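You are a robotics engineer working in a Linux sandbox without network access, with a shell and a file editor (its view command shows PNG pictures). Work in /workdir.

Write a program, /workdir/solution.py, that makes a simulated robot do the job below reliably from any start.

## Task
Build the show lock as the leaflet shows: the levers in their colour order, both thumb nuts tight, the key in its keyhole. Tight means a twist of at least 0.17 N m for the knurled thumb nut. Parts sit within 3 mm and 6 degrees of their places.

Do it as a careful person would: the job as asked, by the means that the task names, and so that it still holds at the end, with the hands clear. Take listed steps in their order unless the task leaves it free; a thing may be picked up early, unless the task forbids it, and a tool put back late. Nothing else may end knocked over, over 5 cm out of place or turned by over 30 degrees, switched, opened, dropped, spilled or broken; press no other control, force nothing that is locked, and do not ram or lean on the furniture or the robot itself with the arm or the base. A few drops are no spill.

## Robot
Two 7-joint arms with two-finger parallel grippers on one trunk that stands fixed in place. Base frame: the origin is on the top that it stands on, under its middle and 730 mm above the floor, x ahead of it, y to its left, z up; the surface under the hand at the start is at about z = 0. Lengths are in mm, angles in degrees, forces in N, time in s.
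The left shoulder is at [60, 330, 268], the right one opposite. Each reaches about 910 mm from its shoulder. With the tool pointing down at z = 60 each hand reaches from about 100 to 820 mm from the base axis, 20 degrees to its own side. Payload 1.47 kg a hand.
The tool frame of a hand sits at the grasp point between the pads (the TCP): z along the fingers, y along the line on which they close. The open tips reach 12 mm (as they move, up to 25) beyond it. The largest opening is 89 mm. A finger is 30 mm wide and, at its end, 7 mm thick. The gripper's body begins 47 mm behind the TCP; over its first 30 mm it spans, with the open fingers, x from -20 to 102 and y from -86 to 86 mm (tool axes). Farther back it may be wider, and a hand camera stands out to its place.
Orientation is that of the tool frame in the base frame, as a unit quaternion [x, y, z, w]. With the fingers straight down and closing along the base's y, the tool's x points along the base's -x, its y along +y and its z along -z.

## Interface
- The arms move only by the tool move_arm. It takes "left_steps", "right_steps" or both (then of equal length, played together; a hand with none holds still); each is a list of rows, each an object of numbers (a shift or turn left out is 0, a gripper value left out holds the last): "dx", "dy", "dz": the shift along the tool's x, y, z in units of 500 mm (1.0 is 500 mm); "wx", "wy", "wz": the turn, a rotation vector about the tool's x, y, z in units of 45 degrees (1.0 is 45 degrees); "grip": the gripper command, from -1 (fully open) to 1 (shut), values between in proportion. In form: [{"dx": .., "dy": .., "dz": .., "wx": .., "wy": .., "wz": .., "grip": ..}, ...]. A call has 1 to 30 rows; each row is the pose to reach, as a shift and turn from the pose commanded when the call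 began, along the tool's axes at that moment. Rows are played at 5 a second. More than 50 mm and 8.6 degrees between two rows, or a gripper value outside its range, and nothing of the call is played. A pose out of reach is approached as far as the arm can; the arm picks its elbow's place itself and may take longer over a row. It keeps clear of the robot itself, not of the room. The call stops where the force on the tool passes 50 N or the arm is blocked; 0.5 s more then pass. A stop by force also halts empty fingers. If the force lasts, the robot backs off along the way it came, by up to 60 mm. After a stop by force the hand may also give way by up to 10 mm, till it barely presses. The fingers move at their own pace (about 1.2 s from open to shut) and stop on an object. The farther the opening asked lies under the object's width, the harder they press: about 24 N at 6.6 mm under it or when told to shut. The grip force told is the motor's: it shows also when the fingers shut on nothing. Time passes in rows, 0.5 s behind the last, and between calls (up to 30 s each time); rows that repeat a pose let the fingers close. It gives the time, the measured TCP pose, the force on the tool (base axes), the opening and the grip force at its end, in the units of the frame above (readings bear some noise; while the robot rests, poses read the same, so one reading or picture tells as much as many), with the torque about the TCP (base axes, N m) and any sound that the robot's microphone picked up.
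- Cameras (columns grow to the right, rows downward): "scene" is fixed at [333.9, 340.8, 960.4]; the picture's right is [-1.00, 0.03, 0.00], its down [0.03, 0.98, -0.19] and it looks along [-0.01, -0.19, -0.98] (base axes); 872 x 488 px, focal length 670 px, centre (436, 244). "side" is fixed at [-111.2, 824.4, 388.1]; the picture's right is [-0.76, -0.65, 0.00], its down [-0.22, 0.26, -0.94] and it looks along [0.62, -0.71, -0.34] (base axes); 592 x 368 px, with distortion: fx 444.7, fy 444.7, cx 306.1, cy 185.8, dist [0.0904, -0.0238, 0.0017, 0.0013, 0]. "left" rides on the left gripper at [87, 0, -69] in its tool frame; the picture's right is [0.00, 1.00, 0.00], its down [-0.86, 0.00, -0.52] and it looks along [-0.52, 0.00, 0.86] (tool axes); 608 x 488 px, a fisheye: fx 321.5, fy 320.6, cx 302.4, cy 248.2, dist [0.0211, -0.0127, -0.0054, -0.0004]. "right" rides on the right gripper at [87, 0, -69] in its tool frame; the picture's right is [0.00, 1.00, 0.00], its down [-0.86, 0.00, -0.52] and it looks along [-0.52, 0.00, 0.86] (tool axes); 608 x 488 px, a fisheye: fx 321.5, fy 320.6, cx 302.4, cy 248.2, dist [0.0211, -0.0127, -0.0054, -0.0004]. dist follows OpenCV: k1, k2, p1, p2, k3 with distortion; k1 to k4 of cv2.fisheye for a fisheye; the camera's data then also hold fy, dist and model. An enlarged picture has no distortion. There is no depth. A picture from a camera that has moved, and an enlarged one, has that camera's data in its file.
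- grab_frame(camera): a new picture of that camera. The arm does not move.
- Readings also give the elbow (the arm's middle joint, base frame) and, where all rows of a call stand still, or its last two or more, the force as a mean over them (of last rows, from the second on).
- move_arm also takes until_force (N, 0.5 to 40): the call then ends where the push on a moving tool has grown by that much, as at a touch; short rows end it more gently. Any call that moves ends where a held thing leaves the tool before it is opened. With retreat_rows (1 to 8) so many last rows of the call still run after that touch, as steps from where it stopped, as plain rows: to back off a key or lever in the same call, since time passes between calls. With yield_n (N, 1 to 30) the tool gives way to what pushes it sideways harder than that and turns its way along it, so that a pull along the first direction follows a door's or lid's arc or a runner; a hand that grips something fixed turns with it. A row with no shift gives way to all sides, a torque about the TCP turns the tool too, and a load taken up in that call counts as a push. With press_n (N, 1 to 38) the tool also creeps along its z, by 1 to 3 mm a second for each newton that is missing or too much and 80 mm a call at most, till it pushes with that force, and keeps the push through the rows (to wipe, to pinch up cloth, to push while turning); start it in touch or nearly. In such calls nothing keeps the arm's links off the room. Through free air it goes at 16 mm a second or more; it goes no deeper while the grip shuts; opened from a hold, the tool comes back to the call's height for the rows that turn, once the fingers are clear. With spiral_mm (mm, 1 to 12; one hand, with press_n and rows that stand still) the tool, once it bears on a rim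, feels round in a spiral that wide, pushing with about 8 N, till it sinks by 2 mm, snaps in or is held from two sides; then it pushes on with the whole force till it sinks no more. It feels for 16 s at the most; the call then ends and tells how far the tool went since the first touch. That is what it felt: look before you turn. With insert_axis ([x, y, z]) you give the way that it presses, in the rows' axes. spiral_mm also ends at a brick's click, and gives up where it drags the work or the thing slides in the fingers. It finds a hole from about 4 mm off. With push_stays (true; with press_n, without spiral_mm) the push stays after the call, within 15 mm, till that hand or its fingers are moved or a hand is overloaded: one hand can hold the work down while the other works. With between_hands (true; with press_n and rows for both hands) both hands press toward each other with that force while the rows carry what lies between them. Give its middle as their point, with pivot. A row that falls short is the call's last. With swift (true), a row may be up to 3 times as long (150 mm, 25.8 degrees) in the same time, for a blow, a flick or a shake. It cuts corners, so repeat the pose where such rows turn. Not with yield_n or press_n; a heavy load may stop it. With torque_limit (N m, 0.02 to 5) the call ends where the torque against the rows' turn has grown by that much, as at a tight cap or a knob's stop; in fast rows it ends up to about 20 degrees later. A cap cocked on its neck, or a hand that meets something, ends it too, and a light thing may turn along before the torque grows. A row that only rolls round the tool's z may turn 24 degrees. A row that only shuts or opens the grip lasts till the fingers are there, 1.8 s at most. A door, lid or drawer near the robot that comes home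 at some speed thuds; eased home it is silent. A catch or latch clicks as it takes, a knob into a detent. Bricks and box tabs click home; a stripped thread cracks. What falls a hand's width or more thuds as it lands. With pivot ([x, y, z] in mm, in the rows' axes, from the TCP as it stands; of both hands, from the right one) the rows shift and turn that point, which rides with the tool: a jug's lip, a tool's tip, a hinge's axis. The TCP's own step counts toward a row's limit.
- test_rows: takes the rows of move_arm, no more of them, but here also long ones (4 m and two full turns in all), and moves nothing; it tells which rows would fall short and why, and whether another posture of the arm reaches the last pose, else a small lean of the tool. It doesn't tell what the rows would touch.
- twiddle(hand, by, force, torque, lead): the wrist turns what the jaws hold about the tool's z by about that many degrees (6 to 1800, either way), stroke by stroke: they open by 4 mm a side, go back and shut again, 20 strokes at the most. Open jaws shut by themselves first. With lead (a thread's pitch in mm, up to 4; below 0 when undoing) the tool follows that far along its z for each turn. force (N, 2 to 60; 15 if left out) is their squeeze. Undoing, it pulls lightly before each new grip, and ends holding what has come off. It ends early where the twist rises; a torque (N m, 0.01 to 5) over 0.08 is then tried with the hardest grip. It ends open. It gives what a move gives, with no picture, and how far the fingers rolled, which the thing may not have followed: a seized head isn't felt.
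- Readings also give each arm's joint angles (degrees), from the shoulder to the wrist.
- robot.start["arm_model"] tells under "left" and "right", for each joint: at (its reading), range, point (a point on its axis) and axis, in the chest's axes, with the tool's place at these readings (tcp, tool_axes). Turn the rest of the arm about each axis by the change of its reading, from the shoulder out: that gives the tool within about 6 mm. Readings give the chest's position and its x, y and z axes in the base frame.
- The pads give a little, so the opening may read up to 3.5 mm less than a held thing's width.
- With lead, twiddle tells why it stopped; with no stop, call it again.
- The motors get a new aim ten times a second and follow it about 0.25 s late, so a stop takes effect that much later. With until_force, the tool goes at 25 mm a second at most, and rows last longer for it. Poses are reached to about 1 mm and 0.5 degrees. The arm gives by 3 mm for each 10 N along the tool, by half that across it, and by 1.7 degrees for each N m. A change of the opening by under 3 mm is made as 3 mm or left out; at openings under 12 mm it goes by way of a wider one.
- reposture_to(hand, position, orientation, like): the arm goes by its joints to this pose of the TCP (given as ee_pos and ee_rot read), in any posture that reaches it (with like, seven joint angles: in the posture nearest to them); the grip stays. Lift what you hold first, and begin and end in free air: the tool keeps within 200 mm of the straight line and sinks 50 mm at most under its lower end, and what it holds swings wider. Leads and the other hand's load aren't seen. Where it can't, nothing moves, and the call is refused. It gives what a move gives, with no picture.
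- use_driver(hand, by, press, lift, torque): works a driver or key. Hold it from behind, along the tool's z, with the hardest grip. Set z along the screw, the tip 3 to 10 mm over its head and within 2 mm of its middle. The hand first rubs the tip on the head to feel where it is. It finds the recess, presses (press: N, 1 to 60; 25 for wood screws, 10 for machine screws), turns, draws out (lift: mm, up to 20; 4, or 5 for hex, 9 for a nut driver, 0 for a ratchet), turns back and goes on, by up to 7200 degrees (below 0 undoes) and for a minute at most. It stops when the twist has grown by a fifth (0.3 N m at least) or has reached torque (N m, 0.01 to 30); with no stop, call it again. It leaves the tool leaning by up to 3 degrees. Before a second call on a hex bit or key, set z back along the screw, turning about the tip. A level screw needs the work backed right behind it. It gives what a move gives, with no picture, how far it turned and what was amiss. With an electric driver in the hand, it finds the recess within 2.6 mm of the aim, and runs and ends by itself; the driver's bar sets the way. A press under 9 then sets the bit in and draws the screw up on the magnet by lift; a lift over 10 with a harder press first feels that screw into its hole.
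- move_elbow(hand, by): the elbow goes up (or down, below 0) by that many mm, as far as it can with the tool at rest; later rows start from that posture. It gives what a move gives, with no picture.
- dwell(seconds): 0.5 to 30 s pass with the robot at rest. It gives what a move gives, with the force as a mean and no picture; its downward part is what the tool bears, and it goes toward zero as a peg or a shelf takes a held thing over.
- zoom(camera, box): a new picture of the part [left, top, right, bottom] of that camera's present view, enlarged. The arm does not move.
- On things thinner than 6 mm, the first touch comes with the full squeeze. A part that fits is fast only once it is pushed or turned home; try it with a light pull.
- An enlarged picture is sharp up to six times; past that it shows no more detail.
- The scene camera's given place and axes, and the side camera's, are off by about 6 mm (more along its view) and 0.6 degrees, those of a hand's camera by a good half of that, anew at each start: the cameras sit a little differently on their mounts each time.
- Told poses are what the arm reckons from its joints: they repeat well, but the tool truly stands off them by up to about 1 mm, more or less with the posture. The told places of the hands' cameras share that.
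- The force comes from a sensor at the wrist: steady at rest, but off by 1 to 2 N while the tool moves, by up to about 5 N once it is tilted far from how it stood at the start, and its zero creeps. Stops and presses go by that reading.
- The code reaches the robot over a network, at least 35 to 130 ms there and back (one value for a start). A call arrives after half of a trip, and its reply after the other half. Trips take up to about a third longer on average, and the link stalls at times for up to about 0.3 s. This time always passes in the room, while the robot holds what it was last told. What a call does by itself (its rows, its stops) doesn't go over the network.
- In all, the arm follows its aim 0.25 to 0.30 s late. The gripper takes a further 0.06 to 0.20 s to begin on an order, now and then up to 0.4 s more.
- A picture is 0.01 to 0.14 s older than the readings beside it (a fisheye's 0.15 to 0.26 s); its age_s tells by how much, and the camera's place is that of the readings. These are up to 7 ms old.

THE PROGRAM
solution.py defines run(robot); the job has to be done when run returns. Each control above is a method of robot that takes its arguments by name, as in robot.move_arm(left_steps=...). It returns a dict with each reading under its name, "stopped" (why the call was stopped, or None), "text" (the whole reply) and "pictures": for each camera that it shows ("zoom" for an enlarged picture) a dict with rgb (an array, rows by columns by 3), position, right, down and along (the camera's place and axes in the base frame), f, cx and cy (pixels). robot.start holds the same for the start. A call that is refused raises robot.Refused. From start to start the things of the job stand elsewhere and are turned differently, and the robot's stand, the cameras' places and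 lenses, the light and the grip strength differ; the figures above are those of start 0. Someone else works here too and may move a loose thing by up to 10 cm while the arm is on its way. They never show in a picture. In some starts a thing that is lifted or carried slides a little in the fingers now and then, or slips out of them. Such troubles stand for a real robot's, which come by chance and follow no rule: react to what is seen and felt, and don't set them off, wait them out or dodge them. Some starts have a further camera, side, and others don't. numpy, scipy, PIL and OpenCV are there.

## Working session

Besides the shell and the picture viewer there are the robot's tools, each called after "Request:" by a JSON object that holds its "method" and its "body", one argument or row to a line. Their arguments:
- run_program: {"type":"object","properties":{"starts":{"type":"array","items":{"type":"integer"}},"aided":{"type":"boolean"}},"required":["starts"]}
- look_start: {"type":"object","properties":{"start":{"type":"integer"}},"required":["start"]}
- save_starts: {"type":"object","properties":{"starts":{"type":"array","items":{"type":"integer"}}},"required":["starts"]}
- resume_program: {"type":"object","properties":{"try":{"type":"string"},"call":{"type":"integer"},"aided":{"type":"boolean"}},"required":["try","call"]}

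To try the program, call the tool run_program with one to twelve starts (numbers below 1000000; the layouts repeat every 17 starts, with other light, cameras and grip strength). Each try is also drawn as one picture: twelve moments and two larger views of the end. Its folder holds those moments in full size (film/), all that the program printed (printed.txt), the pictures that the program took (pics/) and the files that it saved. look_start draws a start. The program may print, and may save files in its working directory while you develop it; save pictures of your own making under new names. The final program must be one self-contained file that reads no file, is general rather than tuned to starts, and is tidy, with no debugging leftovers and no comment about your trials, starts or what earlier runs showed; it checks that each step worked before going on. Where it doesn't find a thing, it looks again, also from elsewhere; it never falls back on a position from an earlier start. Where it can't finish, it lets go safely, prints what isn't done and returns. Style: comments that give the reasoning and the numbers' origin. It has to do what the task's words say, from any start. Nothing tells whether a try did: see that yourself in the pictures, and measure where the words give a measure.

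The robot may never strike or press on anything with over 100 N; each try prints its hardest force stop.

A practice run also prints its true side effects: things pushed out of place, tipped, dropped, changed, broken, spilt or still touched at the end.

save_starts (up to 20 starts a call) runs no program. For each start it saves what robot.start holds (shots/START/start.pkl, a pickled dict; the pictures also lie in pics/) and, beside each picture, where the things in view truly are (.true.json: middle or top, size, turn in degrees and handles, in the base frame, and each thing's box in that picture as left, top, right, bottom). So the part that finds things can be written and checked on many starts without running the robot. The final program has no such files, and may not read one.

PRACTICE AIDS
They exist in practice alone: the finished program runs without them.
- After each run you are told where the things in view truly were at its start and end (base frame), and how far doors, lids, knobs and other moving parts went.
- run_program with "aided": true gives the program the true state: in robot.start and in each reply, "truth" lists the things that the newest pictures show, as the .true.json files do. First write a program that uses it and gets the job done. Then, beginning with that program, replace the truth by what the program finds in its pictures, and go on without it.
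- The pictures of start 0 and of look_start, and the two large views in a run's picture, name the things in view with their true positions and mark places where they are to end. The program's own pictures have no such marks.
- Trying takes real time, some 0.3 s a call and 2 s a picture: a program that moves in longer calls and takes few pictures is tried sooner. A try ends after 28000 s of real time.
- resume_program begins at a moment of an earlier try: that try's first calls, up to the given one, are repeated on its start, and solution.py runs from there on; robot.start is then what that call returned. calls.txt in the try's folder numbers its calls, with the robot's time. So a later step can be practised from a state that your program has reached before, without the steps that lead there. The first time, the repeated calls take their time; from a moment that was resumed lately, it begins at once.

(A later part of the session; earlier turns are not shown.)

```bash
cd /workdir && cat src/30_vision.py src/35_colour.py src/40_arm.py
```

```text
# ---------------------------------------------------------------------------------------
# Pictures: projecting, searching for a shape, fitting it
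# ---------------------------------------------------------------------------------------

class View:
    """One picture and its camera; fix is the camera's true pose in the frame of its told one."""

    def __init__(self, picture, fix=np.eye(4), blockers=()):
        self.picture = picture
        self.told = np.eye(4)
        axes = np.array([picture[k] for k in ("right", "down", "along")]).T
        self.told[:3, :3] = Rotation.from_matrix(axes).as_matrix()
        self.told[:3, 3] = picture["position"]
        self.pose = self.told @ fix
        self.blockers = list(blockers)
        self.image = cv2.GaussianBlur(picture["rgb"].astype(np.float32), (0, 0), 0.8)

    @property
    def eye(self):
        return self.pose[:3, 3]

    def project(self, points):
        p = self.picture
        x, y, z = np.moveaxis((points - self.eye) @ self.pose[:3, :3], -1, 0)
        if p.get("model") == "fisheye":
            r = np.hypot(x, y) + 1e-9
            angle = np.arctan2(r, z)
            scale = angle * np.polyval(np.r_[p["dist"][::-1], 1], angle ** 2) / r
        else:
            scale = 1 / np.maximum(z, 1e-3)
        return np.stack([p["cx"] + p["f"] * scale * x,
                         p["cy"] + p.get("fy", p["f"]) * scale * y], -1)

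    def covers(self, uv, margin=4):
        height, width = self.image.shape[:2]
        return ((uv > margin) & (uv < [width - margin, height - margin])).all(-1)

    def colours(self, uv):
        """Colours at an (n, m, 2) array of picture coordinates; pixel centres lie at halves."""
        return cv2.remap(self.image, (uv - 0.5).astype(np.float32), None, cv2.INTER_LINEAR,
                         borderMode=cv2.BORDER_REPLICATE)

    def shows(self, shape, T, others=()):
        """Which of the shape's edge points are in the picture and not hidden."""
        probes = apply(T, shape.probes)
        seen = shape.shows(apply(inv(T), self.eye)) & self.covers(self.project(probes))
        for other, U in [*others, *self.blockers]:
            seen[seen] = ~other.hides(apply(inv(U), probes[seen]), apply(inv(U), self.eye))
        return seen

    def along(self, point, z):
        """The place at height z that is seen where the point is."""
        return self.eye + (point - self.eye) * (z - self.eye[2]) / (point[2] - self.eye[2])

    def nearer_and_farther(self, shape, T, rises):
        """Poses that look much the same as T from here."""
        centre = apply(T, shape.centre)
        return [pose(*(self.along(centre, centre[2] + rise) - centre)) @ T for rise in rises]

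    def model(self, shape, T):
        """The shape with the edges that are of use from this side."""
        return shape if unit(apply(inv(T), self.eye) - shape.centre)[2] > 0.55 else shape.whole


def find_edges(view, points, tangents, reach):
    """Looks across each expected edge, reach mm to either side, for the real one.

    Returns the picture's normals (in mm per pixel) and how far off each edge is (mm, or nan).
    """
    uv = view.project(points)
    along = unit(view.project(points + 0.1 * tangents) - uv)
    across = along[:, ::-1] * [1, -1]
    mm = np.linalg.norm(points - view.eye, axis=1, keepdims=True) / view.picture["f"]
    span = max(reach / np.median(mm), 2.5)
    offsets = np.arange(-int(span) - 2, int(span) + 3)
    line = uv[:, None] + offsets[:, None] * across[:, None]
    profile = sum(view.colours(line + k * along[:, None]) for k in (-2, 0, 2)) / 3
    slope = np.linalg.norm(profile[:, 2:] - profile[:, :-2], axis=2) / 2
    left, middle, right = slope[:, :-2], slope[:, 1:-1], slope[:, 2:]
    # 2.5 grey levels a pixel stand clear of the grain; nearness counts for more than strength.
    peaks = (middle >= left) & (middle > right) & (middle > 2.5)
    merit = peaks * np.sqrt(middle) * np.exp(-(offsets[2:-2] / span) ** 2)
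    k = merit.argmax(1)
    a, b, c = (s[np.arange(len(k)), k] for s in (left, middle, right))
    offset = offsets[2:-2][k] + (a - c) / np.minimum(2 * (a - 2 * b + c), -1e-6)
    return across * mm, np.where(peaks.any(1), offset * mm[:, 0], np.nan)


Fit = namedtuple("Fit", "pose score")


def fit(shape, T, views, freedom, reach=2.5, others=(), axes=None):
    """Moves the shape from pose T until its edges lie on those of the pictures.

    freedom is how far (mm, degrees) it may plausibly be from T, along and about axes, which
    ride on the shape and are level unless given. Rounded edges make a thing look some 0.15 mm
    fatter or thinner with the light; that is fitted too, lest it be taken for a change of
    distance. The score is the share of the visible edge that is found within 0.3 mm or 1.3 pixels.
    """
    axes = inv(T) @ pose(*apply(T, shape.centre)) if axes is None else axes
    start, stiffness, fat = T @ axes, np.diag(1 / np.square([*freedom, 0.15])), 0.0
    nudges = [axes @ step(0.01 * e) @ inv(axes) for e in np.eye(6)]

    def compare(view, seen):
        local, outward = shape.points[seen] + fat * shape.outward[seen], shape.outward[seen]
        points = apply(T, local)
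        normals, miss = find_edges(view, points, shape.tangents[seen] @ T[:3, :3].T, span)
        nudged = np.array([apply(T @ d, local) for d in nudges] + [apply(T, local + 0.01 * outward)])
        return normals, miss, 100 * ((view.project(nudged) - view.project(points)) * normals).sum(2).T

    for n, span in enumerate(np.r_[np.geomspace(reach, 0.5, 7), 0.5, 0.5]):
        if n % 4 == 0:
            showing = [view.shows(shape, T, others) for view in views]
            if min(seen.sum() for seen in showing) < 20:
                return Fit(T, 0.0)
        normals, miss, J = map(np.concatenate, zip(*map(compare, views, showing)))
        found, move = np.isfinite(miss), np.zeros(7)
        J, miss, strayed = J[found], miss[found], np.r_[between(start, T @ axes), fat]
        for _ in range(4):
            # Neighbouring points err alike, so each counts as a measurement good to 0.4 mm.
            weight = 1 / (1 + ((miss - J @ move) / (0.35 * span)) ** 2) ** 2 / 0.4 ** 2
            move = np.linalg.solve((J.T * weight) @ J + stiffness,
                                   (J.T * weight) @ miss - stiffness @ strayed)
        T, fat = T @ axes @ step(move[:6]) @ inv(axes), np.clip(fat + move[6], -0.3, 0.3)
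    limit = np.maximum(0.3, 1.3 * np.linalg.norm(normals[found], axis=1))
    found[found] = np.abs(miss - J @ move) < limit
    # The short edges across a long thing count for as much as all those along it.
    normals = unit(normals)
    weight = (normals @ inv(normals.T @ normals / len(normals) + 0.05 * np.eye(2)) * normals).sum(1)
    return Fit(T, np.average(found, weights=weight))


def best_fit(shape, starts, *arguments, **options):
    return max((fit(shape, T, *arguments, **options) for T in starts), key=lambda f: f.score)


def plan_grid(x, y, z, half_x, half_y, cell):
    gx, gy = np.meshgrid(np.arange(-half_x, half_x, cell), np.arange(-half_y, half_y, cell))
    return np.stack([gx + x, gy + y, np.full_like(gx, z)], -1)


def search(shape, view, poses, spread, best=5):
    """Slides each of the poses (all about one spot) up to spread mm in x and y over the picture.

    The picture is flattened onto the plane of the shape's edges, where a shift of the shape is
    a shift of its image. Edge directions are compared as doubled angles, so that it does not
    matter which side is the brighter. Returns the best few distinct poses.
    """
    cell = np.clip(shape.radius / 70, 0.3, 1.0)
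    spot = np.median(apply(poses[0], shape.points), axis=0)
    spot[:2] = apply(poses[0], shape.centre)[:2]

    def flatten(points):
        rays = points - view.eye
        return (view.eye + rays * ((spot[2] - view.eye[2]) / rays[:, 2:]) - spot) @ [1, 1j, 0]

    drawings = []
    for T in poses:
        seen = shape.shows(apply(inv(T), view.eye))
        at = flatten(apply(T, shape.points[seen]))
        along = flatten(apply(T, shape.points[seen] + 0.1 * shape.tangents[seen])) - at
        drawings.append((at, -along ** 2 / np.abs(along) / np.abs(along).sum()))
    half = max(np.abs(at).max() for at, _ in drawings) + 2
    uv = view.project(plan_grid(*spot, half + spread, half + spread, cell))
    flat = cv2.GaussianBlur(view.colours(uv), (0, 0), 0.8)
    g = cv2.Sobel(flat, cv2.CV_32F, 1, 0) / 8 + 1j * cv2.Sobel(flat, cv2.CV_32F, 0, 1) / 8
    edges = (g ** 2).sum(2) / ((np.abs(g) ** 2).sum(2) + 4.0 ** 2) * view.covers(uv)
    edges = cv2.GaussianBlur(np.dstack([edges.real, edges.imag]).astype(np.float32), (0, 0), 1.2)
    results = []
    for T, (at, weight) in zip(poses, drawings):
        template = np.zeros((int(2 * half / cell),) * 2 + (2,), np.float32)
        rows, columns = np.round((np.array([at.imag, at.real]) + half) / cell).astype(int)
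        np.add.at(template, (rows, columns), np.c_[weight.real, weight.imag])
        _, value, _, (dx, dy) = cv2.minMaxLoc(cv2.matchTemplate(edges, template, cv2.TM_CCORR))
        results.append((value, pose(dx * cell - spread, dy * cell - spread) @ T))
    chosen = []
    for _, T in sorted(results, key=lambda r: -r[0]):
        if len(chosen) < best and all(np.abs(between(T, U)).max() > 5 for U in chosen):
            chosen.append(T)
    return chosen


# ---------------------------------------------------------------------------------------
# Colours, which say where to look
# ---------------------------------------------------------------------------------------

# Ranges of hue (degrees), saturation and brightness, once the mat is scaled to MAT.
MAT = np.array([96.0, 122.0, 99.0])
COLOURS = {
    "mat": ((85, 175), (0.11, 0.34), (45, 165)),
    "red": ((-15, 11), (0.45, 1), (90, 999)),
    "copper": ((11, 29), (0.5, 1), (90, 999)),
    "wood": ((20, 38), (0.28, 0.62), (95, 999)),
    "brass": ((37, 62), (0.42, 1), (75, 999)),
    "green": ((100, 160), (0.35, 1), (80, 999)),
    "blue": ((195, 240), (0.3, 1), (80, 999)),
    "purple": ((255, 310), (0.25, 1), (80, 999)),
    "steel": ((-30, 330), (0, 0.17), (125, 999)),
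    "black": ((-30, 330), (0, 0.35), (0, 88)),
}


def mat_colour(rgb):
    """The mat is the one big greenish area; it tells the light and the camera's colour cast."""
    r, g, b = np.moveaxis(rgb.astype(float), -1, 0)
    return np.median(rgb[(g > 1.1 * r) & (g > 1.05 * b) & (g > 40)], axis=0)


def coloured(rgb, mat, name):
    hsv = cv2.cvtColor((rgb * (MAT / mat)).astype(np.float32), cv2.COLOR_RGB2HSV)
    hsv[..., 0] = (hsv[..., 0] + 30) % 360 - 30
    low, high = np.transpose(COLOURS[name])
    return ((hsv >= low) & (hsv <= high)).all(-1)


# ---------------------------------------------------------------------------------------
# An arm with its gripper and camera
# ---------------------------------------------------------------------------------------

OPEN = 88.7
CARRY = 165.0       # TCP height at which any held part passes over the key, the tallest thing
ELBOW_ROOM = 240.0  # from this distance to its shoulder on, a hand can take any twist


def tip_reach(gap):
    """How far the finger tips reach beyond the TCP (felt on the table at these openings)."""
    return np.interp(gap, [0, 13, 22, 31, 40, 53, 67, OPEN],
                     [24.8, 25.5, 25.4, 25.0, 24.4, 22.8, 19.8, 12.0])


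def finger_shape(gap):
    """Both fingers in the tool's frame: a plate, and a narrower backing that ends short of it.

    They are drawn 0.7 mm too thick, because edges that sink into the soft pads mislead.
    """
    tip, y = tip_reach(gap), gap / 2
    return Shape(*(Prism(rect(-half, half, *sorted((side * near, side * far))), tip - 60, end, (), "")
                   for side in (1, -1)
                   for half, near, far, end in ((15.5, y - 0.7, y + 7.5, tip + 0.5),
                                                (8.5, y + 7, y + 14, tip - 6))))


@cache
def pad_points(gap):
    """Points just inside both fingers' plates, in the tool's frame."""
    return np.array([(x, side * (gap / 2 + out), tip_reach(gap) - up) for x, side, out, up
                     in product(np.arange(-15, 16, 2.5), (1, -1), (0.8, 5), np.arange(0, 40, 2.5))])


@cache
def hand_points(gap):
    """Points on the hand's outside, in the tool's frame, for keeping it clear of things."""
    tip, y = tip_reach(gap), gap / 2
    half = [(x, y + out, tip - up) for x in (-15, -7, 0, 7, 15) for out in (0, 7) for up in (0, 15)]
    half += [(x, y + 13, tip - 7) for x in (-8, 0, 8)]
    half += [(x, y + out, tip - up) for x in (-14, 14) for out, up in ((0, 39), (14, 40))]
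    half += [(0, y + 30, tip - 55), (0, y + 47, tip - 66)]
    half += [(x, b, z) for b in (0, 25, 48) for x, z in ((-20, -47), (24, -47))]
    half += [(x, b, z) for b in (0, 22) for x, z in ((-56, -76), (-56, -116), (68, -72),
                                                     (87, -57), (105, -66), (105, -100))]
    half += [(r * np.cos(a), r * np.sin(a), z) for a in np.linspace(0, np.pi, 5)
             for r, z in ((45, -130), (45, -190), (55, -250), (55, -310))]
    return np.vstack([half, np.multiply(half, [1, -1, 1])])


def eased(length, stride):
    """Shares of a way, row by row: speeding up and slowing down, no row longer than stride."""
    n = int(1.5 * length / stride) + 2
    u = np.arange(1, n + 1) / n
    return u * u * (3 - 2 * u)


class Arm:
    def __init__(self, robot, side, readings):
        self.robot, self.side, self.readings = robot, side, readings
        self.sign = 1 if side == "left" else -1
        self.shoulder = np.add(robot.start["arm_model"][side]["point"][0],
                               robot.start["chest position"])
        self.lens = robot.start["pictures"][side]
        self.mount = inv(self.pose) @ View(self.lens).told
        self.fix, self.calibrated = np.eye(4), False

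    # --- readings

    def call(self, name, **arguments):
        try:
            reply = getattr(self.robot, name)(**arguments)
        except self.robot.Refused as refusal:
            raise Trouble(f"{name} was refused: {refusal}") from refusal
        self.readings.update({k: v for k, v in reply.items() if k.startswith(("left_", "right_"))})
        return reply

    @property
    def pose(self):
        T = np.eye(4)
        T[:3, :3] = Rotation.from_quat(self.readings[self.side + "_ee_rot"]).as_matrix()
        T[:3, 3] = self.readings[self.side + "_ee_pos"]
        return T

    @property
    def gap(self):
        return self.readings[self.side + "_finger_gap"]

    @property
    def joints(self):
        return self.readings[self.side + "_joint angles"]

    # --- plain moves

    def rows(self, poses):
        rows, start, last = [], self.pose, np.zeros(3)
        for T in poses:
            v = between(start, T)
            other_way = v[3:] * (1 - 360 / (np.linalg.norm(v[3:]) + 1e-9))
            last = min(v[3:], other_way, key=lambda w: np.linalg.norm(w - last))
            rows.append(dict(zip(("dx", "dy", "dz", "wx", "wy", "wz"),
                                 np.r_[v[:3] / 500, last / 45].tolist())))
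        return {self.side + "_steps": rows}

    def play(self, poses, **options):
        """Runs through the poses; returns why it was stopped, if it was."""
        for i in range(0, len(poses), 30):
            stopped = self.call("move_arm", **self.rows(poses[i:i + 30]), **options)["stopped"]
            if stopped and "left the tool" in stopped:
                raise Trouble("the part has slipped out of the fingers")
            if stopped:
                return stopped
        return None

    def line(self, target, stride=30.0, start=None):
        start = self.pose if start is None else start
        v = between(start, target)
        length = max(np.linalg.norm(v[:3]), np.linalg.norm(v[3:]) * stride / 6)
        return [start @ step(v * s) for s in eased(length, stride)]

    def run(self, poses):
        stopped = self.play(poses)
        if stopped:
            raise Trouble(f"the {self.side} arm was stopped: {stopped}")
        if np.abs(between(self.pose, poses[-1])).max() > 6:
            raise Trouble(f"the {self.side} arm has fallen short of its goal")

    def move(self, target, stride=30.0):
        self.run(self.line(target, stride) + [target] * 2)

    def settle(self, target):
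        """The motors' aim comes in steps of 1 mm and 0.46 degrees; this finds the nearest."""
        if np.abs(between(self.pose, target)).max() > 2:
            self.move(target, 12)
        for _ in range(4):
            shift, turn = (target - self.pose)[:3, 3], between(self.pose, target)[3:]
            shift *= np.abs(shift) > 0.55
            turn *= np.abs(turn) > 0.33
            if not shift.any() and not turn.any():
                return
            self.run([pose(*shift) @ self.pose @ step(np.r_[0, 0, 0, turn])] * 3)

    def feel(self, target, force=4.0, stride=2.0):
        """Goes straight to the target but stops at a touch; returns the way that is left."""
        start = self.pose
        v = between(start, target)
        n = int(np.linalg.norm(v[:3]) / stride) + 1
        self.play([start @ step(v * k / n) for k in range(1, n + 1)] + [target], until_force=force)
        return between(self.pose, target)[:3] @ v[:3] / (np.linalg.norm(v[:3]) + 1e-9)

    def set_gap(self, gap):
        grip = float(np.clip(1 - 2 * gap / OPEN, -1, 1))
        self.call("move_arm", **{self.side + "_steps": [{"grip": grip}] * 2})

    # --- longer ways

    def polar(self, T):
        """Bearing and distance from the shoulder, height, the wrist's twist, and its lean."""
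        dx, dy = T[:2, 3] - self.shoulder[:2]
        bearing, yaw = np.degrees(np.arctan2(dy, dx)), yaw_of(T) + 180
        lean = between(downward(*T[:3, 3], yaw), T)[3:]
        return np.r_[bearing, np.hypot(dx, dy), T[2, 3], wrap(yaw - bearing - 180), lean]

    def from_polar(self, p):
        a = np.radians(p[0])
        x, y = self.shoulder[:2] + p[1] * np.array([np.cos(a), np.sin(a)])
        return downward(x, y, p[2], p[3] + p[0] + 180) @ step(np.r_[0, 0, 0, p[4:]])

    def way(self, goal):
        """Up, round the shoulder and down. The wrist never twists through its end stop."""
        a, b = self.polar(self.pose), self.polar(goal)
        joint = self.sign * self.joints[6]
        a[3] = joint + wrap(a[3] - joint)
        corners = [a, *(np.maximum(p, np.r_[-999, ELBOW_ROOM, CARRY, [-999] * 4]) for p in (a, b)), b]
        poses = []
        for p, q in zip(corners, corners[1:]):
            d = q - p
            turn = np.linalg.norm(np.r_[d[0] + d[3], d[4:]]) + np.linalg.norm(d[4:]) / 2
            length = max(np.linalg.norm([np.radians(d[0]) * max(p[1], q[1]), d[1], d[2]]), 5 * turn)
            if length > 0.5:
                poses += [self.from_polar(p + d * s) for s in eased(length, 38)]
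        return poses + [goal]

    def reaches(self, goal, *then):
        poses = self.way(goal)
        keep = np.unique(np.linspace(0, len(poses) - 1, 30 - len(then)).round().astype(int))
        try:
            reply = self.call("test_rows", **self.rows([poses[i] for i in keep] + list(then)))
        except Trouble:
            return False
        return "every row is in reach" in reply["text"]

    def travel(self, goal):
        self.run(self.way(goal) + [goal])

    def unwind(self):
        """Long ways can wind the shoulder's joints against each other, toward their stops."""
        if abs(self.joints[2]) > 70:
            bearing, _, _, twist = self.polar(self.pose)[:4]
            twist = np.clip(twist, -120, 120)
            T = self.from_polar([bearing, 370, 300, twist, 0, 0, 0])
            self.travel(T)
            self.call("reposture_to", hand=self.side, position=T[:3, 3].tolist(),
                      orientation=Rotation.from_matrix(T[:3, :3]).as_quat().tolist(),
                      like=[float(-self.sign * bearing), -20, 0, 120, 0, 75,
                            float(self.sign * twist)])

    def strain(self, T):
        """A rough measure of how awkward a pose is; infinite if it is not worth testing."""
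        wrist = np.linalg.norm(apply(T, [0, 0, -300])[:2] - self.shoulder[:2])
        if not 150 < wrist < 735:
            return np.inf
        twist = abs(self.polar(T)[3])
        return (max(0, ELBOW_ROOM - wrist) / 10 + max(0, wrist - 650) / 12
                + max(0, twist - 140) / 10 + twist / 300)

    # --- seeing

    def aim(self, point, distance, twist, tilt):
        """Takes the camera to where it looks straight at the point; False if it cannot."""
        T = downward(0, 0, 0, self.polar(pose(*point))[0] + 180 + twist, tilt)
        T = pose(*(point - apply(T @ self.mount, [0, 0, distance]))) @ T
        if not self.reaches(T):
            return False
        self.travel(T)
        self.rest()
        return True

    def rest(self):
        """A picture is up to 0.26 s older than its pose, so the arm has to stand still first."""
        self.call("dwell", seconds=0.5)

    def view(self, picture):
        return View(picture, self.fix, [(finger_shape(self.gap), self.pose)])

    def look(self):
        return self.view(self.call("grab_frame", camera=self.side)["pictures"][self.side])

    def look_closely(self, points, margin):
        """An enlarged picture that just holds the points, with a margin (mm) round them."""
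        lens = View(self.lens)
        lens.pose = self.pose @ self.mount @ self.fix
        height, width = lens.image.shape[:2]
        uv = np.clip(lens.project(points), 0, [width, height])
        margin *= self.lens["f"] / np.linalg.norm(points.mean(0) - lens.eye)
        half = np.clip(np.ptp(uv, axis=0).max() / 2 + margin, width / 12, height / 2)
        middle = np.clip((uv.min(0) + uv.max(0)) / 2, half, [width - half, height - half])
        box = np.r_[middle - half, middle + half].tolist()
        return self.view(self.call("zoom", camera=self.side, box=box)["pictures"]["zoom"])
```

```bash
cd /workdir && cat src/45_job.py src/50_table.py
```

```text
# ---------------------------------------------------------------------------------------
# The job: which parts, in what order, where they go and how they are held
# ---------------------------------------------------------------------------------------

# pose is the tool's in the part's frame; the penalty ranks grips that would all do.
Grip = namedtuple("Grip", "pose width penalty", defaults=(0.0,))
# A place where the pads can close on a part, across its x, y or z, or on a round section.
Pinch = namedtuple("Pinch", "point across width")
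X, Y, Z, ROUND = 0, 1, 2, None
ALL_ROUND = range(0, 360, 20)
# Any farther, and the camera (positive tilts) or the gripper's body would meet the table.
TILTS = (0, 15, -15, 25, 35, -30, -45, -55)


def grips(x, y, tip, width, yaws, penalty=0.0):
    """Upright grips with the finger tips at (x, y, tip)."""
    return [Grip(downward(x, y, tip + tip_reach(width), yaw), width, penalty) for yaw in yaws]


def corner_grips(frame, x, z, depth, width, yaws_and_tilts, penalty):
    """Tilted grips. The fingers' lower edge passes through (x, 0, z) and ends depth beyond it."""
    return [Grip(frame @ downward(x, 0, z, yaw, tilt) @ pose(-15 * np.sign(tilt), 0, depth - tip_reach(width)),
                 width, penalty) for yaw, tilt in yaws_and_tilts]


@dataclass(eq=False)
class Part:
    name: str
    shape: Shape
    colour: str
    patch: tuple             # least and greatest area of that colour, seen from above
    period: int = 360        # it is the same after this turn; 0 if it is round
    rests: tuple = (0,)      # heights at which it waits
    seat: np.ndarray = None  # its place in the case
    entry: float = 0.0       # height of its underside just above what it has to go into or over
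    grips: list = field(default_factory=list)    # those that it can be put in with
    pinches: list = field(default_factory=list)  # for moving it to a better place first
    turners: list = field(default_factory=list)  # grips for turning it right side up
    flips: bool = False      # it is the same upside down
    snag: float = 6.0        # least height above its place at which it could get stuck
    pose: np.ndarray = None  # on the table, or in the case once it is seated
    seated: bool = False
    last_seen: np.ndarray = None
    failed: list = field(default_factory=list)   # tool poses at which something went wrong

    @property
    def turns(self):
        return range(0, 360, self.period) if self.period else ALL_ROUND

    def failures(self, T):
        return sum(np.abs(between(T, U)).max() < 15 for U in self.failed)

    def off_upright(self, down):
        """How far it would be from lying as it can be put in from; the key may lie flat."""
        turn = angle(down, -UP)
        return abs(turn - 90) if self.shape is KEY else min(turn, 180 - turn) if self.flips else turn

    def pinch_grips(self):
        """Ways to pinch it however it lies, with the tool tilted about its closing line."""
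        floor = self.shape.lowest(self.pose)
        for point, across, width in self.pinches:
            point, axis = apply(self.pose, point), self.pose[:3, Z if across is ROUND else across]
            bearing = np.degrees(np.arctan2(axis[1], axis[0]))
            if across is ROUND:
                yaws = ALL_ROUND if abs(axis[2]) > 0.95 else (bearing, bearing + 180)
            else:
                yaws = (bearing - 90, bearing + 90) if abs(axis[2]) < 0.35 else ()
            room = point[2] - floor - 0.8
            for yaw, tilt, x in product(yaws, TILTS, (0, -10, 10)):
                # The point lies x off the pads' middle, and as deep in as their low corner lets it.
                a = np.radians(tilt)
                deepest = min(9, (room - (15 - np.sign(a) * x) * abs(np.sin(a))) / np.cos(a))
                for depth in np.arange(deepest, min(2.5, room - 0.1), -2):
                    grip = inv(self.pose) @ downward(*point, yaw, tilt) @ pose(
                        -x, 0, depth - tip_reach(width))
                    if not self.shape.contains(apply(grip, pad_points(width))).any():
                        yield Grip(grip, width, abs(tilt) / 10 + abs(x) / 10 + (9 - depth) / 2)
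                        break


def parts_in_order():
    parts = [
        # No finger fits between latch and wall, so it is held where its head sticks out. Where
        # the robot's own body is in the way there, the hand leans over the case.
        Part("latch bar", LATCH, "steel", (300, 1800), seat=pose(25, 33, FLOOR), entry=RIM + 3,
             grips=grips(43, 0, 3, 13.4, [0]) + corner_grips(pose(), 28, 24, 23, 13.4, [(0, 25)], 6),
             pinches=[Pinch((31, 0, 10), Y, 13.4), Pinch((31, 0, 10), Z, 20),
                      Pinch((37, -4, 10), X, 27.9), Pinch((37, -4, 16), X, 27.9)]),
        # The pivot stands at the very end of the bolt's slot; 0.3 mm inward gives it room.
        Part("bolt", BOLT, "brass", (1300, 4000), seat=pose(21.7, 2, FLOOR), entry=RIM + 3,
             grips=grips(37.25, 0, 7, 37.4, [90, 270]),
             pinches=[Pinch((30, 0, 10.6), Y, 21.6), Pinch((34, 0, 10.6), Z, 20),
                      Pinch((37.2, 0, 11), X, 37.4), Pinch((37.2, 0, 16), X, 37.4)]),
        # Holding the sleeve 3 mm off centre keeps the fingers from the wall.
        Part("sleeve", SLEEVE, "copper", (50, 600), seat=pose(*KEYWAY, FLOOR), entry=FLOOR + 7,
             grips=grips(0, 3, 13, 15, [90, 270]), flips=True, snag=4,
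             pinches=[Pinch((0, 0, z), ROUND, 15) for z in (4.5, 11.5, 18.5)]),
        Part("follower", FOLLOWER, "brass", (130, 900), 180, seat=pose(*FOLLOWER_SEAT, FLOOR),
             entry=FLOOR + 7, grips=grips(0, 0, 25.3, 13.6, ALL_ROUND), snag=3.5,
             pinches=[Pinch((0, 0, z), ROUND, 13.6) for z in (3, 25, 29)])]
    # Levers are held at the window end, where the fingers miss the sleeve. On their ribs the
    # finger tips can reach below them.
    for layer, name in enumerate(("red", "blue", "gold", "green", "purple")):
        parts.append(Part(name + " lever", LEVER, name.replace("gold", "brass"), (700, 2200),
                          rests=(18, 0), seat=pose(-1, 2, FLOOR + 3.55 + 3 * layer), entry=RIM + 3,
                          grips=grips(27, 0, -1.5, 30, [0, 180]) + grips(27, 0, 0.3, 30, [0, 180], 9),
                          pinches=[Pinch((10, 0, 1.5), Y, 30)],
                          turners=corner_grips(pose(z=3, roll=180), 23, 0.2, 0, 30,
                                               [(180, 25), (0, -50)], 3)))
    parts += [
        Part("collar", COLLAR, "steel", (40, 330), 0, (18, 0), seat=pose(*PIVOT, FLOOR + 18.55),
             entry=RIM + 3, grips=grips(0, 0, 0.8, 15, ALL_ROUND), flips=True, snag=3,
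             pinches=[Pinch((0, 0, 2.5), ROUND, 15), Pinch((0, 0, 2.5), Z, 4.6)]),
        Part("cover", COVER, "black", (130, 750), rests=(18, 9, 0), seat=pose(0, 0, RIM + 0.1),
             entry=STUD_TOP + 3, grips=grips(-4, 10, 8, 17, [0, 180]),
             pinches=[Pinch((-4, 10, 17), ROUND, 17)])]
    parts += [Part("nut", NUT, "brass", (250, 750), 0, seat=pose(*stud, RIM + 4.05),
                   entry=STUD_TOP + 3, grips=grips(0, 0, 4.5, 23, ALL_ROUND),
                   pinches=[Pinch((0, 0, 8.5), ROUND, 23)]) for stud in STUDS]
    # A key that lies flat is taken across its bow, by a hand that leans before and after.
    flat = [grip for side in (0, 180) for grip in corner_grips(
        pose(yaw=side, pitch=90), -64.5, -2, 0, 25.8, [(180, -45), (180, -55), (0, 35)], 20)]
    # Its weight is all on its bit's side; with its foot that way too, it stands straight.
    return parts + [Part("key", KEY, "steel", (200, 1000), entry=RIM + 8,
                         seat=pose(KEYWAY[0], KEYWAY[1] - 0.5, FLOOR),
                         grips=grips(0, 0, 57, 4, [90, 270]) + flat,
                         pinches=[Pinch((0, 0, 35), ROUND, 6), Pinch((0, 0, 64.5), Y, 25.8)])]


# ---------------------------------------------------------------------------------------
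# The table from above: where the hand has room, and where a part may be
# ---------------------------------------------------------------------------------------

def disc(size):
    return cv2.getStructuringElement(cv2.MORPH_ELLIPSE, (int(size), int(size)))


def opened(mask, size):
    return cv2.morphologyEx(mask.astype(np.uint8), cv2.MORPH_OPEN, np.ones((size, size))) > 0


def covered(view, uv, things, margin):
    """Which of these picture coordinates the things cover, with a margin in pixels."""
    mask = np.zeros(view.image.shape[:2], np.uint8)
    for shape, T in things:
        for block in shape.blocks:
            cv2.fillConvexPoly(mask, cv2.convexHull(view.project(apply(T, block)).astype(np.int32)), 1)
    mask = cv2.dilate(mask, disc(2 * margin + 1))
    return cv2.remap(mask, uv.astype(np.float32), None, cv2.INTER_NEAREST) > 0


class TableMap:
    CELL = 2.0

    def __init__(self, feet):
        self.grid = plan_grid(330, 150, 0, 430, 610, self.CELL)
        self.free = np.zeros(self.grid.shape[:2], bool)
        self.whiteness = np.zeros(self.free.shape, np.int16)
        self.feet = feet

    def add(self, view):
        """Wherever one picture shows the mat, nothing stands; paper is white in most of them."""
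        uv = view.project(self.grid)
        rays = self.grid - view.eye
        good = view.covers(uv) & (np.hypot(rays[..., 0], rays[..., 1]) < -1.3 * rays[..., 2])
        good &= ~covered(view, uv, view.blockers, 6)
        rgb, mat = view.colours(uv), mat_colour(view.image)
        self.free |= opened(coloured(rgb, mat, "mat") & good, 4)
        self.whiteness += good * (2 * coloured(rgb, mat, "steel") - 1)

    def cells(self, points):
        return np.round((points[..., :2] - self.grid[0, 0, :2]) / self.CELL).astype(np.int32)

    def on_mat(self, points):
        j, i = np.clip(self.cells(points), 0, np.array(self.free.shape[::-1]) - 1).T
        return self.free[i, j].all()

    def explain(self, shape, T):
        """What the pictures showed here is a known thing, which is drawn wherever it now is."""
        mask = np.zeros(self.free.shape, np.uint8)
        cv2.fillConvexPoly(mask, cv2.convexHull(self.cells(apply(T, shape.corners))), 1)
        mask = cv2.dilate(mask, disc(9)) > 0
        self.whiteness[mask] = 0
        if shape.lowest(T) < 5:
            self.free |= mask

    def room(self, things, clutter):
        """Returns a function: by how many mm (up to 16) do these points miss everything?

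        clutter is the height assumed for whatever is neither mat nor known. White paper beyond
        the parts is a leaflet, which rises 1.6 mm for each mm, up to 270 mm.
        """
        white = opened((self.whiteness > 0) & ~self.free & (self.grid[..., 0] > 450), 3)
        paper = np.cumsum(cv2.dilate(white.astype(np.uint8), np.ones((21, 1))), axis=1) > 0
        slope = np.minimum(1.6 * self.CELL * np.cumsum(paper, axis=1), 270)
        # To the left of the last of the mat, the table has ended.
        table = np.cumsum(self.free[::-1], axis=0)[::-1] > 0
        heights = (np.maximum(slope, clutter) * (table & ~self.free)).astype(np.float32)
        for centre, radius in self.feet:
            heights[np.linalg.norm(self.grid[..., :2] - centre, axis=2) < radius] = 999
        for shape, T in things:
            for prism, block in zip(shape.prisms, shape.blocks):
                corners = apply(T, block)
                cells = self.cells(corners)
                upright = lean_of(T @ prism.frame) < 10
                line = cells[len(cells) // 2:] if upright else cv2.convexHull(cells)
                layer = cv2.fillPoly(np.zeros_like(heights), [line], corners[:, 2].max())
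                heights = np.maximum(heights, layer)
        margins = np.array([0, 2, 4, 6, 10, 16])
        layers = np.array([cv2.dilate(heights, disc(m + 1)) for m in margins])

        def room(points):
            j, i = np.clip(self.cells(points), 0, np.array(heights.shape[::-1]) - 1).T
            # Finger tips may just graze what they stand over; the arm gives that much.
            return margins[(points[:, 2] + 0.5 > layers[:, i, j]).all(1)].max(initial=-1)
        return room


def colour_mark(shape):
    """The point of an upright shape that the middle of its patch of colour shows."""
    return {CASE: (0, 0, 30), BLOCK: (0, 0, 30), COVER: (-4, 10, 16), LATCH: (10, 0, 12),
            BOLT: (6, 0, 12)}.get(shape, (0, 0, 0.6 * shape.high[2]))


def patches(view, part, lookalikes=(), fallen=False):
    """Places where the picture shows about as much of the part's colour as the part has.

    A fallen part may show much less of it, and lie on anything.
    """
    cell, half = 1.2, 0.8 * view.eye[2]
    grid = plan_grid(*view.eye[:2], part.rests[0] + colour_mark(part.shape)[2], half, half, cell)
    uv = view.project(grid)
    seen = view.covers(uv) & (np.linalg.norm(grid[..., :2] - view.eye[:2], axis=2) < half)
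    seen &= ~covered(view, uv, view.blockers, 6)
    rgb, mat = view.colours(uv), mat_colour(view.image)
    ground, wood = coloured(rgb, mat, "mat"), coloured(rgb, mat, "wood")
    mask = coloured(rgb, mat, part.colour) & ~ground & seen & ~covered(view, uv, lookalikes, 2)
    mask = cv2.morphologyEx(opened(mask, 2).astype(np.uint8), cv2.MORPH_CLOSE,
                            disc(7 if part.shape.radius > 35 and part.colour == "steel" else 3))
    # Things lie on the mat or on wooden rests; the leaflet's pictures do not.
    ground |= wood & (len(part.rests) > 1 or fallen)
    ground |= coloured(rgb, mat, "black") & fallen
    _, labels, stats, centres = cv2.connectedComponentsWithStats(mask)
    cut = set(labels[cv2.dilate((~seen).astype(np.uint8), disc(5)) > 0])
    least, most = np.multiply(part.patch, (0.3, 1.5) if fallen else 1) / cell ** 2
    found = []
    for label, (_, _, width, depth, count) in enumerate(stats):
        compact = max(width, depth) * cell < 2 * part.shape.radius + part.shape.high[2] + 4
        if label not in cut and compact and least < count < most:
            spot = grid[0, 0] + np.r_[centres[label] * cell, 0]
            near = (np.linalg.norm(grid - spot, axis=2) < part.shape.radius + 25) & seen
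            if ground[near].mean() > (0.15 if fallen else 0.3):
                found.append(spot)
    return sorted(found, key=lambda spot: np.linalg.norm(spot - view.eye))


def yaw_step(shape):
    """Between turns so close together, the part's ends move by less than 3 mm."""
    return np.clip(150 / shape.radius, 2.5, 10)


def recognise(part, view, spot):
    """Tries the part upright, at every turn and resting height, about the spot of its colour."""
    shape, mark, fits = part.shape, colour_mark(part.shape), []
    for rest in part.rests:
        # The cover may have slid half off its rest.
        leans = [(12, 0), (-12, 0), (0, 14), (0, -14)] if rest == 9 else [(0, 0)]
        poses = [pose(*view.along(spot, rest + mark[2]), yaw, *lean) @ inv(pose(*mark))
                 for yaw in np.arange(0, part.period or 1, yaw_step(shape)) for lean in leans]
        starts = search(shape, view, poses, 6 + 0.15 * shape.radius, 4)
        fits.append(best_fit(shape, starts, [view], lying_freedom(shape)))
    return max(fits, key=lambda f: f.score)


@cache
def attitudes(part, level):
    """Directions of the part that may point down, on level ground or else anywhere."""
    # A spiral spreads them evenly, 20 degrees apart.
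    z, a = np.linspace(-1, 1, 101), 2.4 * np.arange(101)
    chosen = []
    for down in np.c_[np.sqrt(1 - z * z) * np.cos(a), np.sqrt(1 - z * z) * np.sin(a), z]:
        down = part.shape.settles(down) if level else down
        # Long things do not come to rest on end, nor the cover with its knob down.
        on_end = np.ptp(part.shape.corners @ down) > 75 or part.shape is COVER and down[2] > 0
        if not on_end and all(angle(apply(pose(yaw=turn), down), other) > 12
                              for other in chosen for turn in part.turns):
            chosen.append(down)
    return chosen


def recognise_fallen(part, view, spot, known, level):
    """Tries the part in those attitudes, on whatever is known to be there."""
    shape, ray = part.shape, np.array([view.along(spot, z) for z in range(70, 0, -1)])
    floor = max(ray[other.contains(apply(inv(T), ray)), 2].max(initial=0) for other, T in known)
    poses = []
    for down in attitudes(part, level):
        T = shape.laid(pose(), down)
        centre = apply(T, shape.centre)
        poses += [pose(*view.along(spot, floor + centre[2]), yaw) @ pose(*-centre) @ T
                  for yaw in np.arange(0, 360, 1.5 * yaw_step(shape))]
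    starts = search(shape.whole, view, poses, 10 + 0.6 * shape.radius, 12)
    return best_fit(shape.whole, starts, [view], (9, 9, 9, 12, 12, 12), 3,
                    [thing for thing in known if thing[0] is not COVER])


def lying_freedom(shape):
    """A thing at rest may have shifted and turned, but hardly risen or tipped."""
    if shape is COVER:
        return 9, 9, 9, 9, 9, 9
    return 9, 9, (5 if shape is CASE else 0.5), 0.3, 0.3, 9
```

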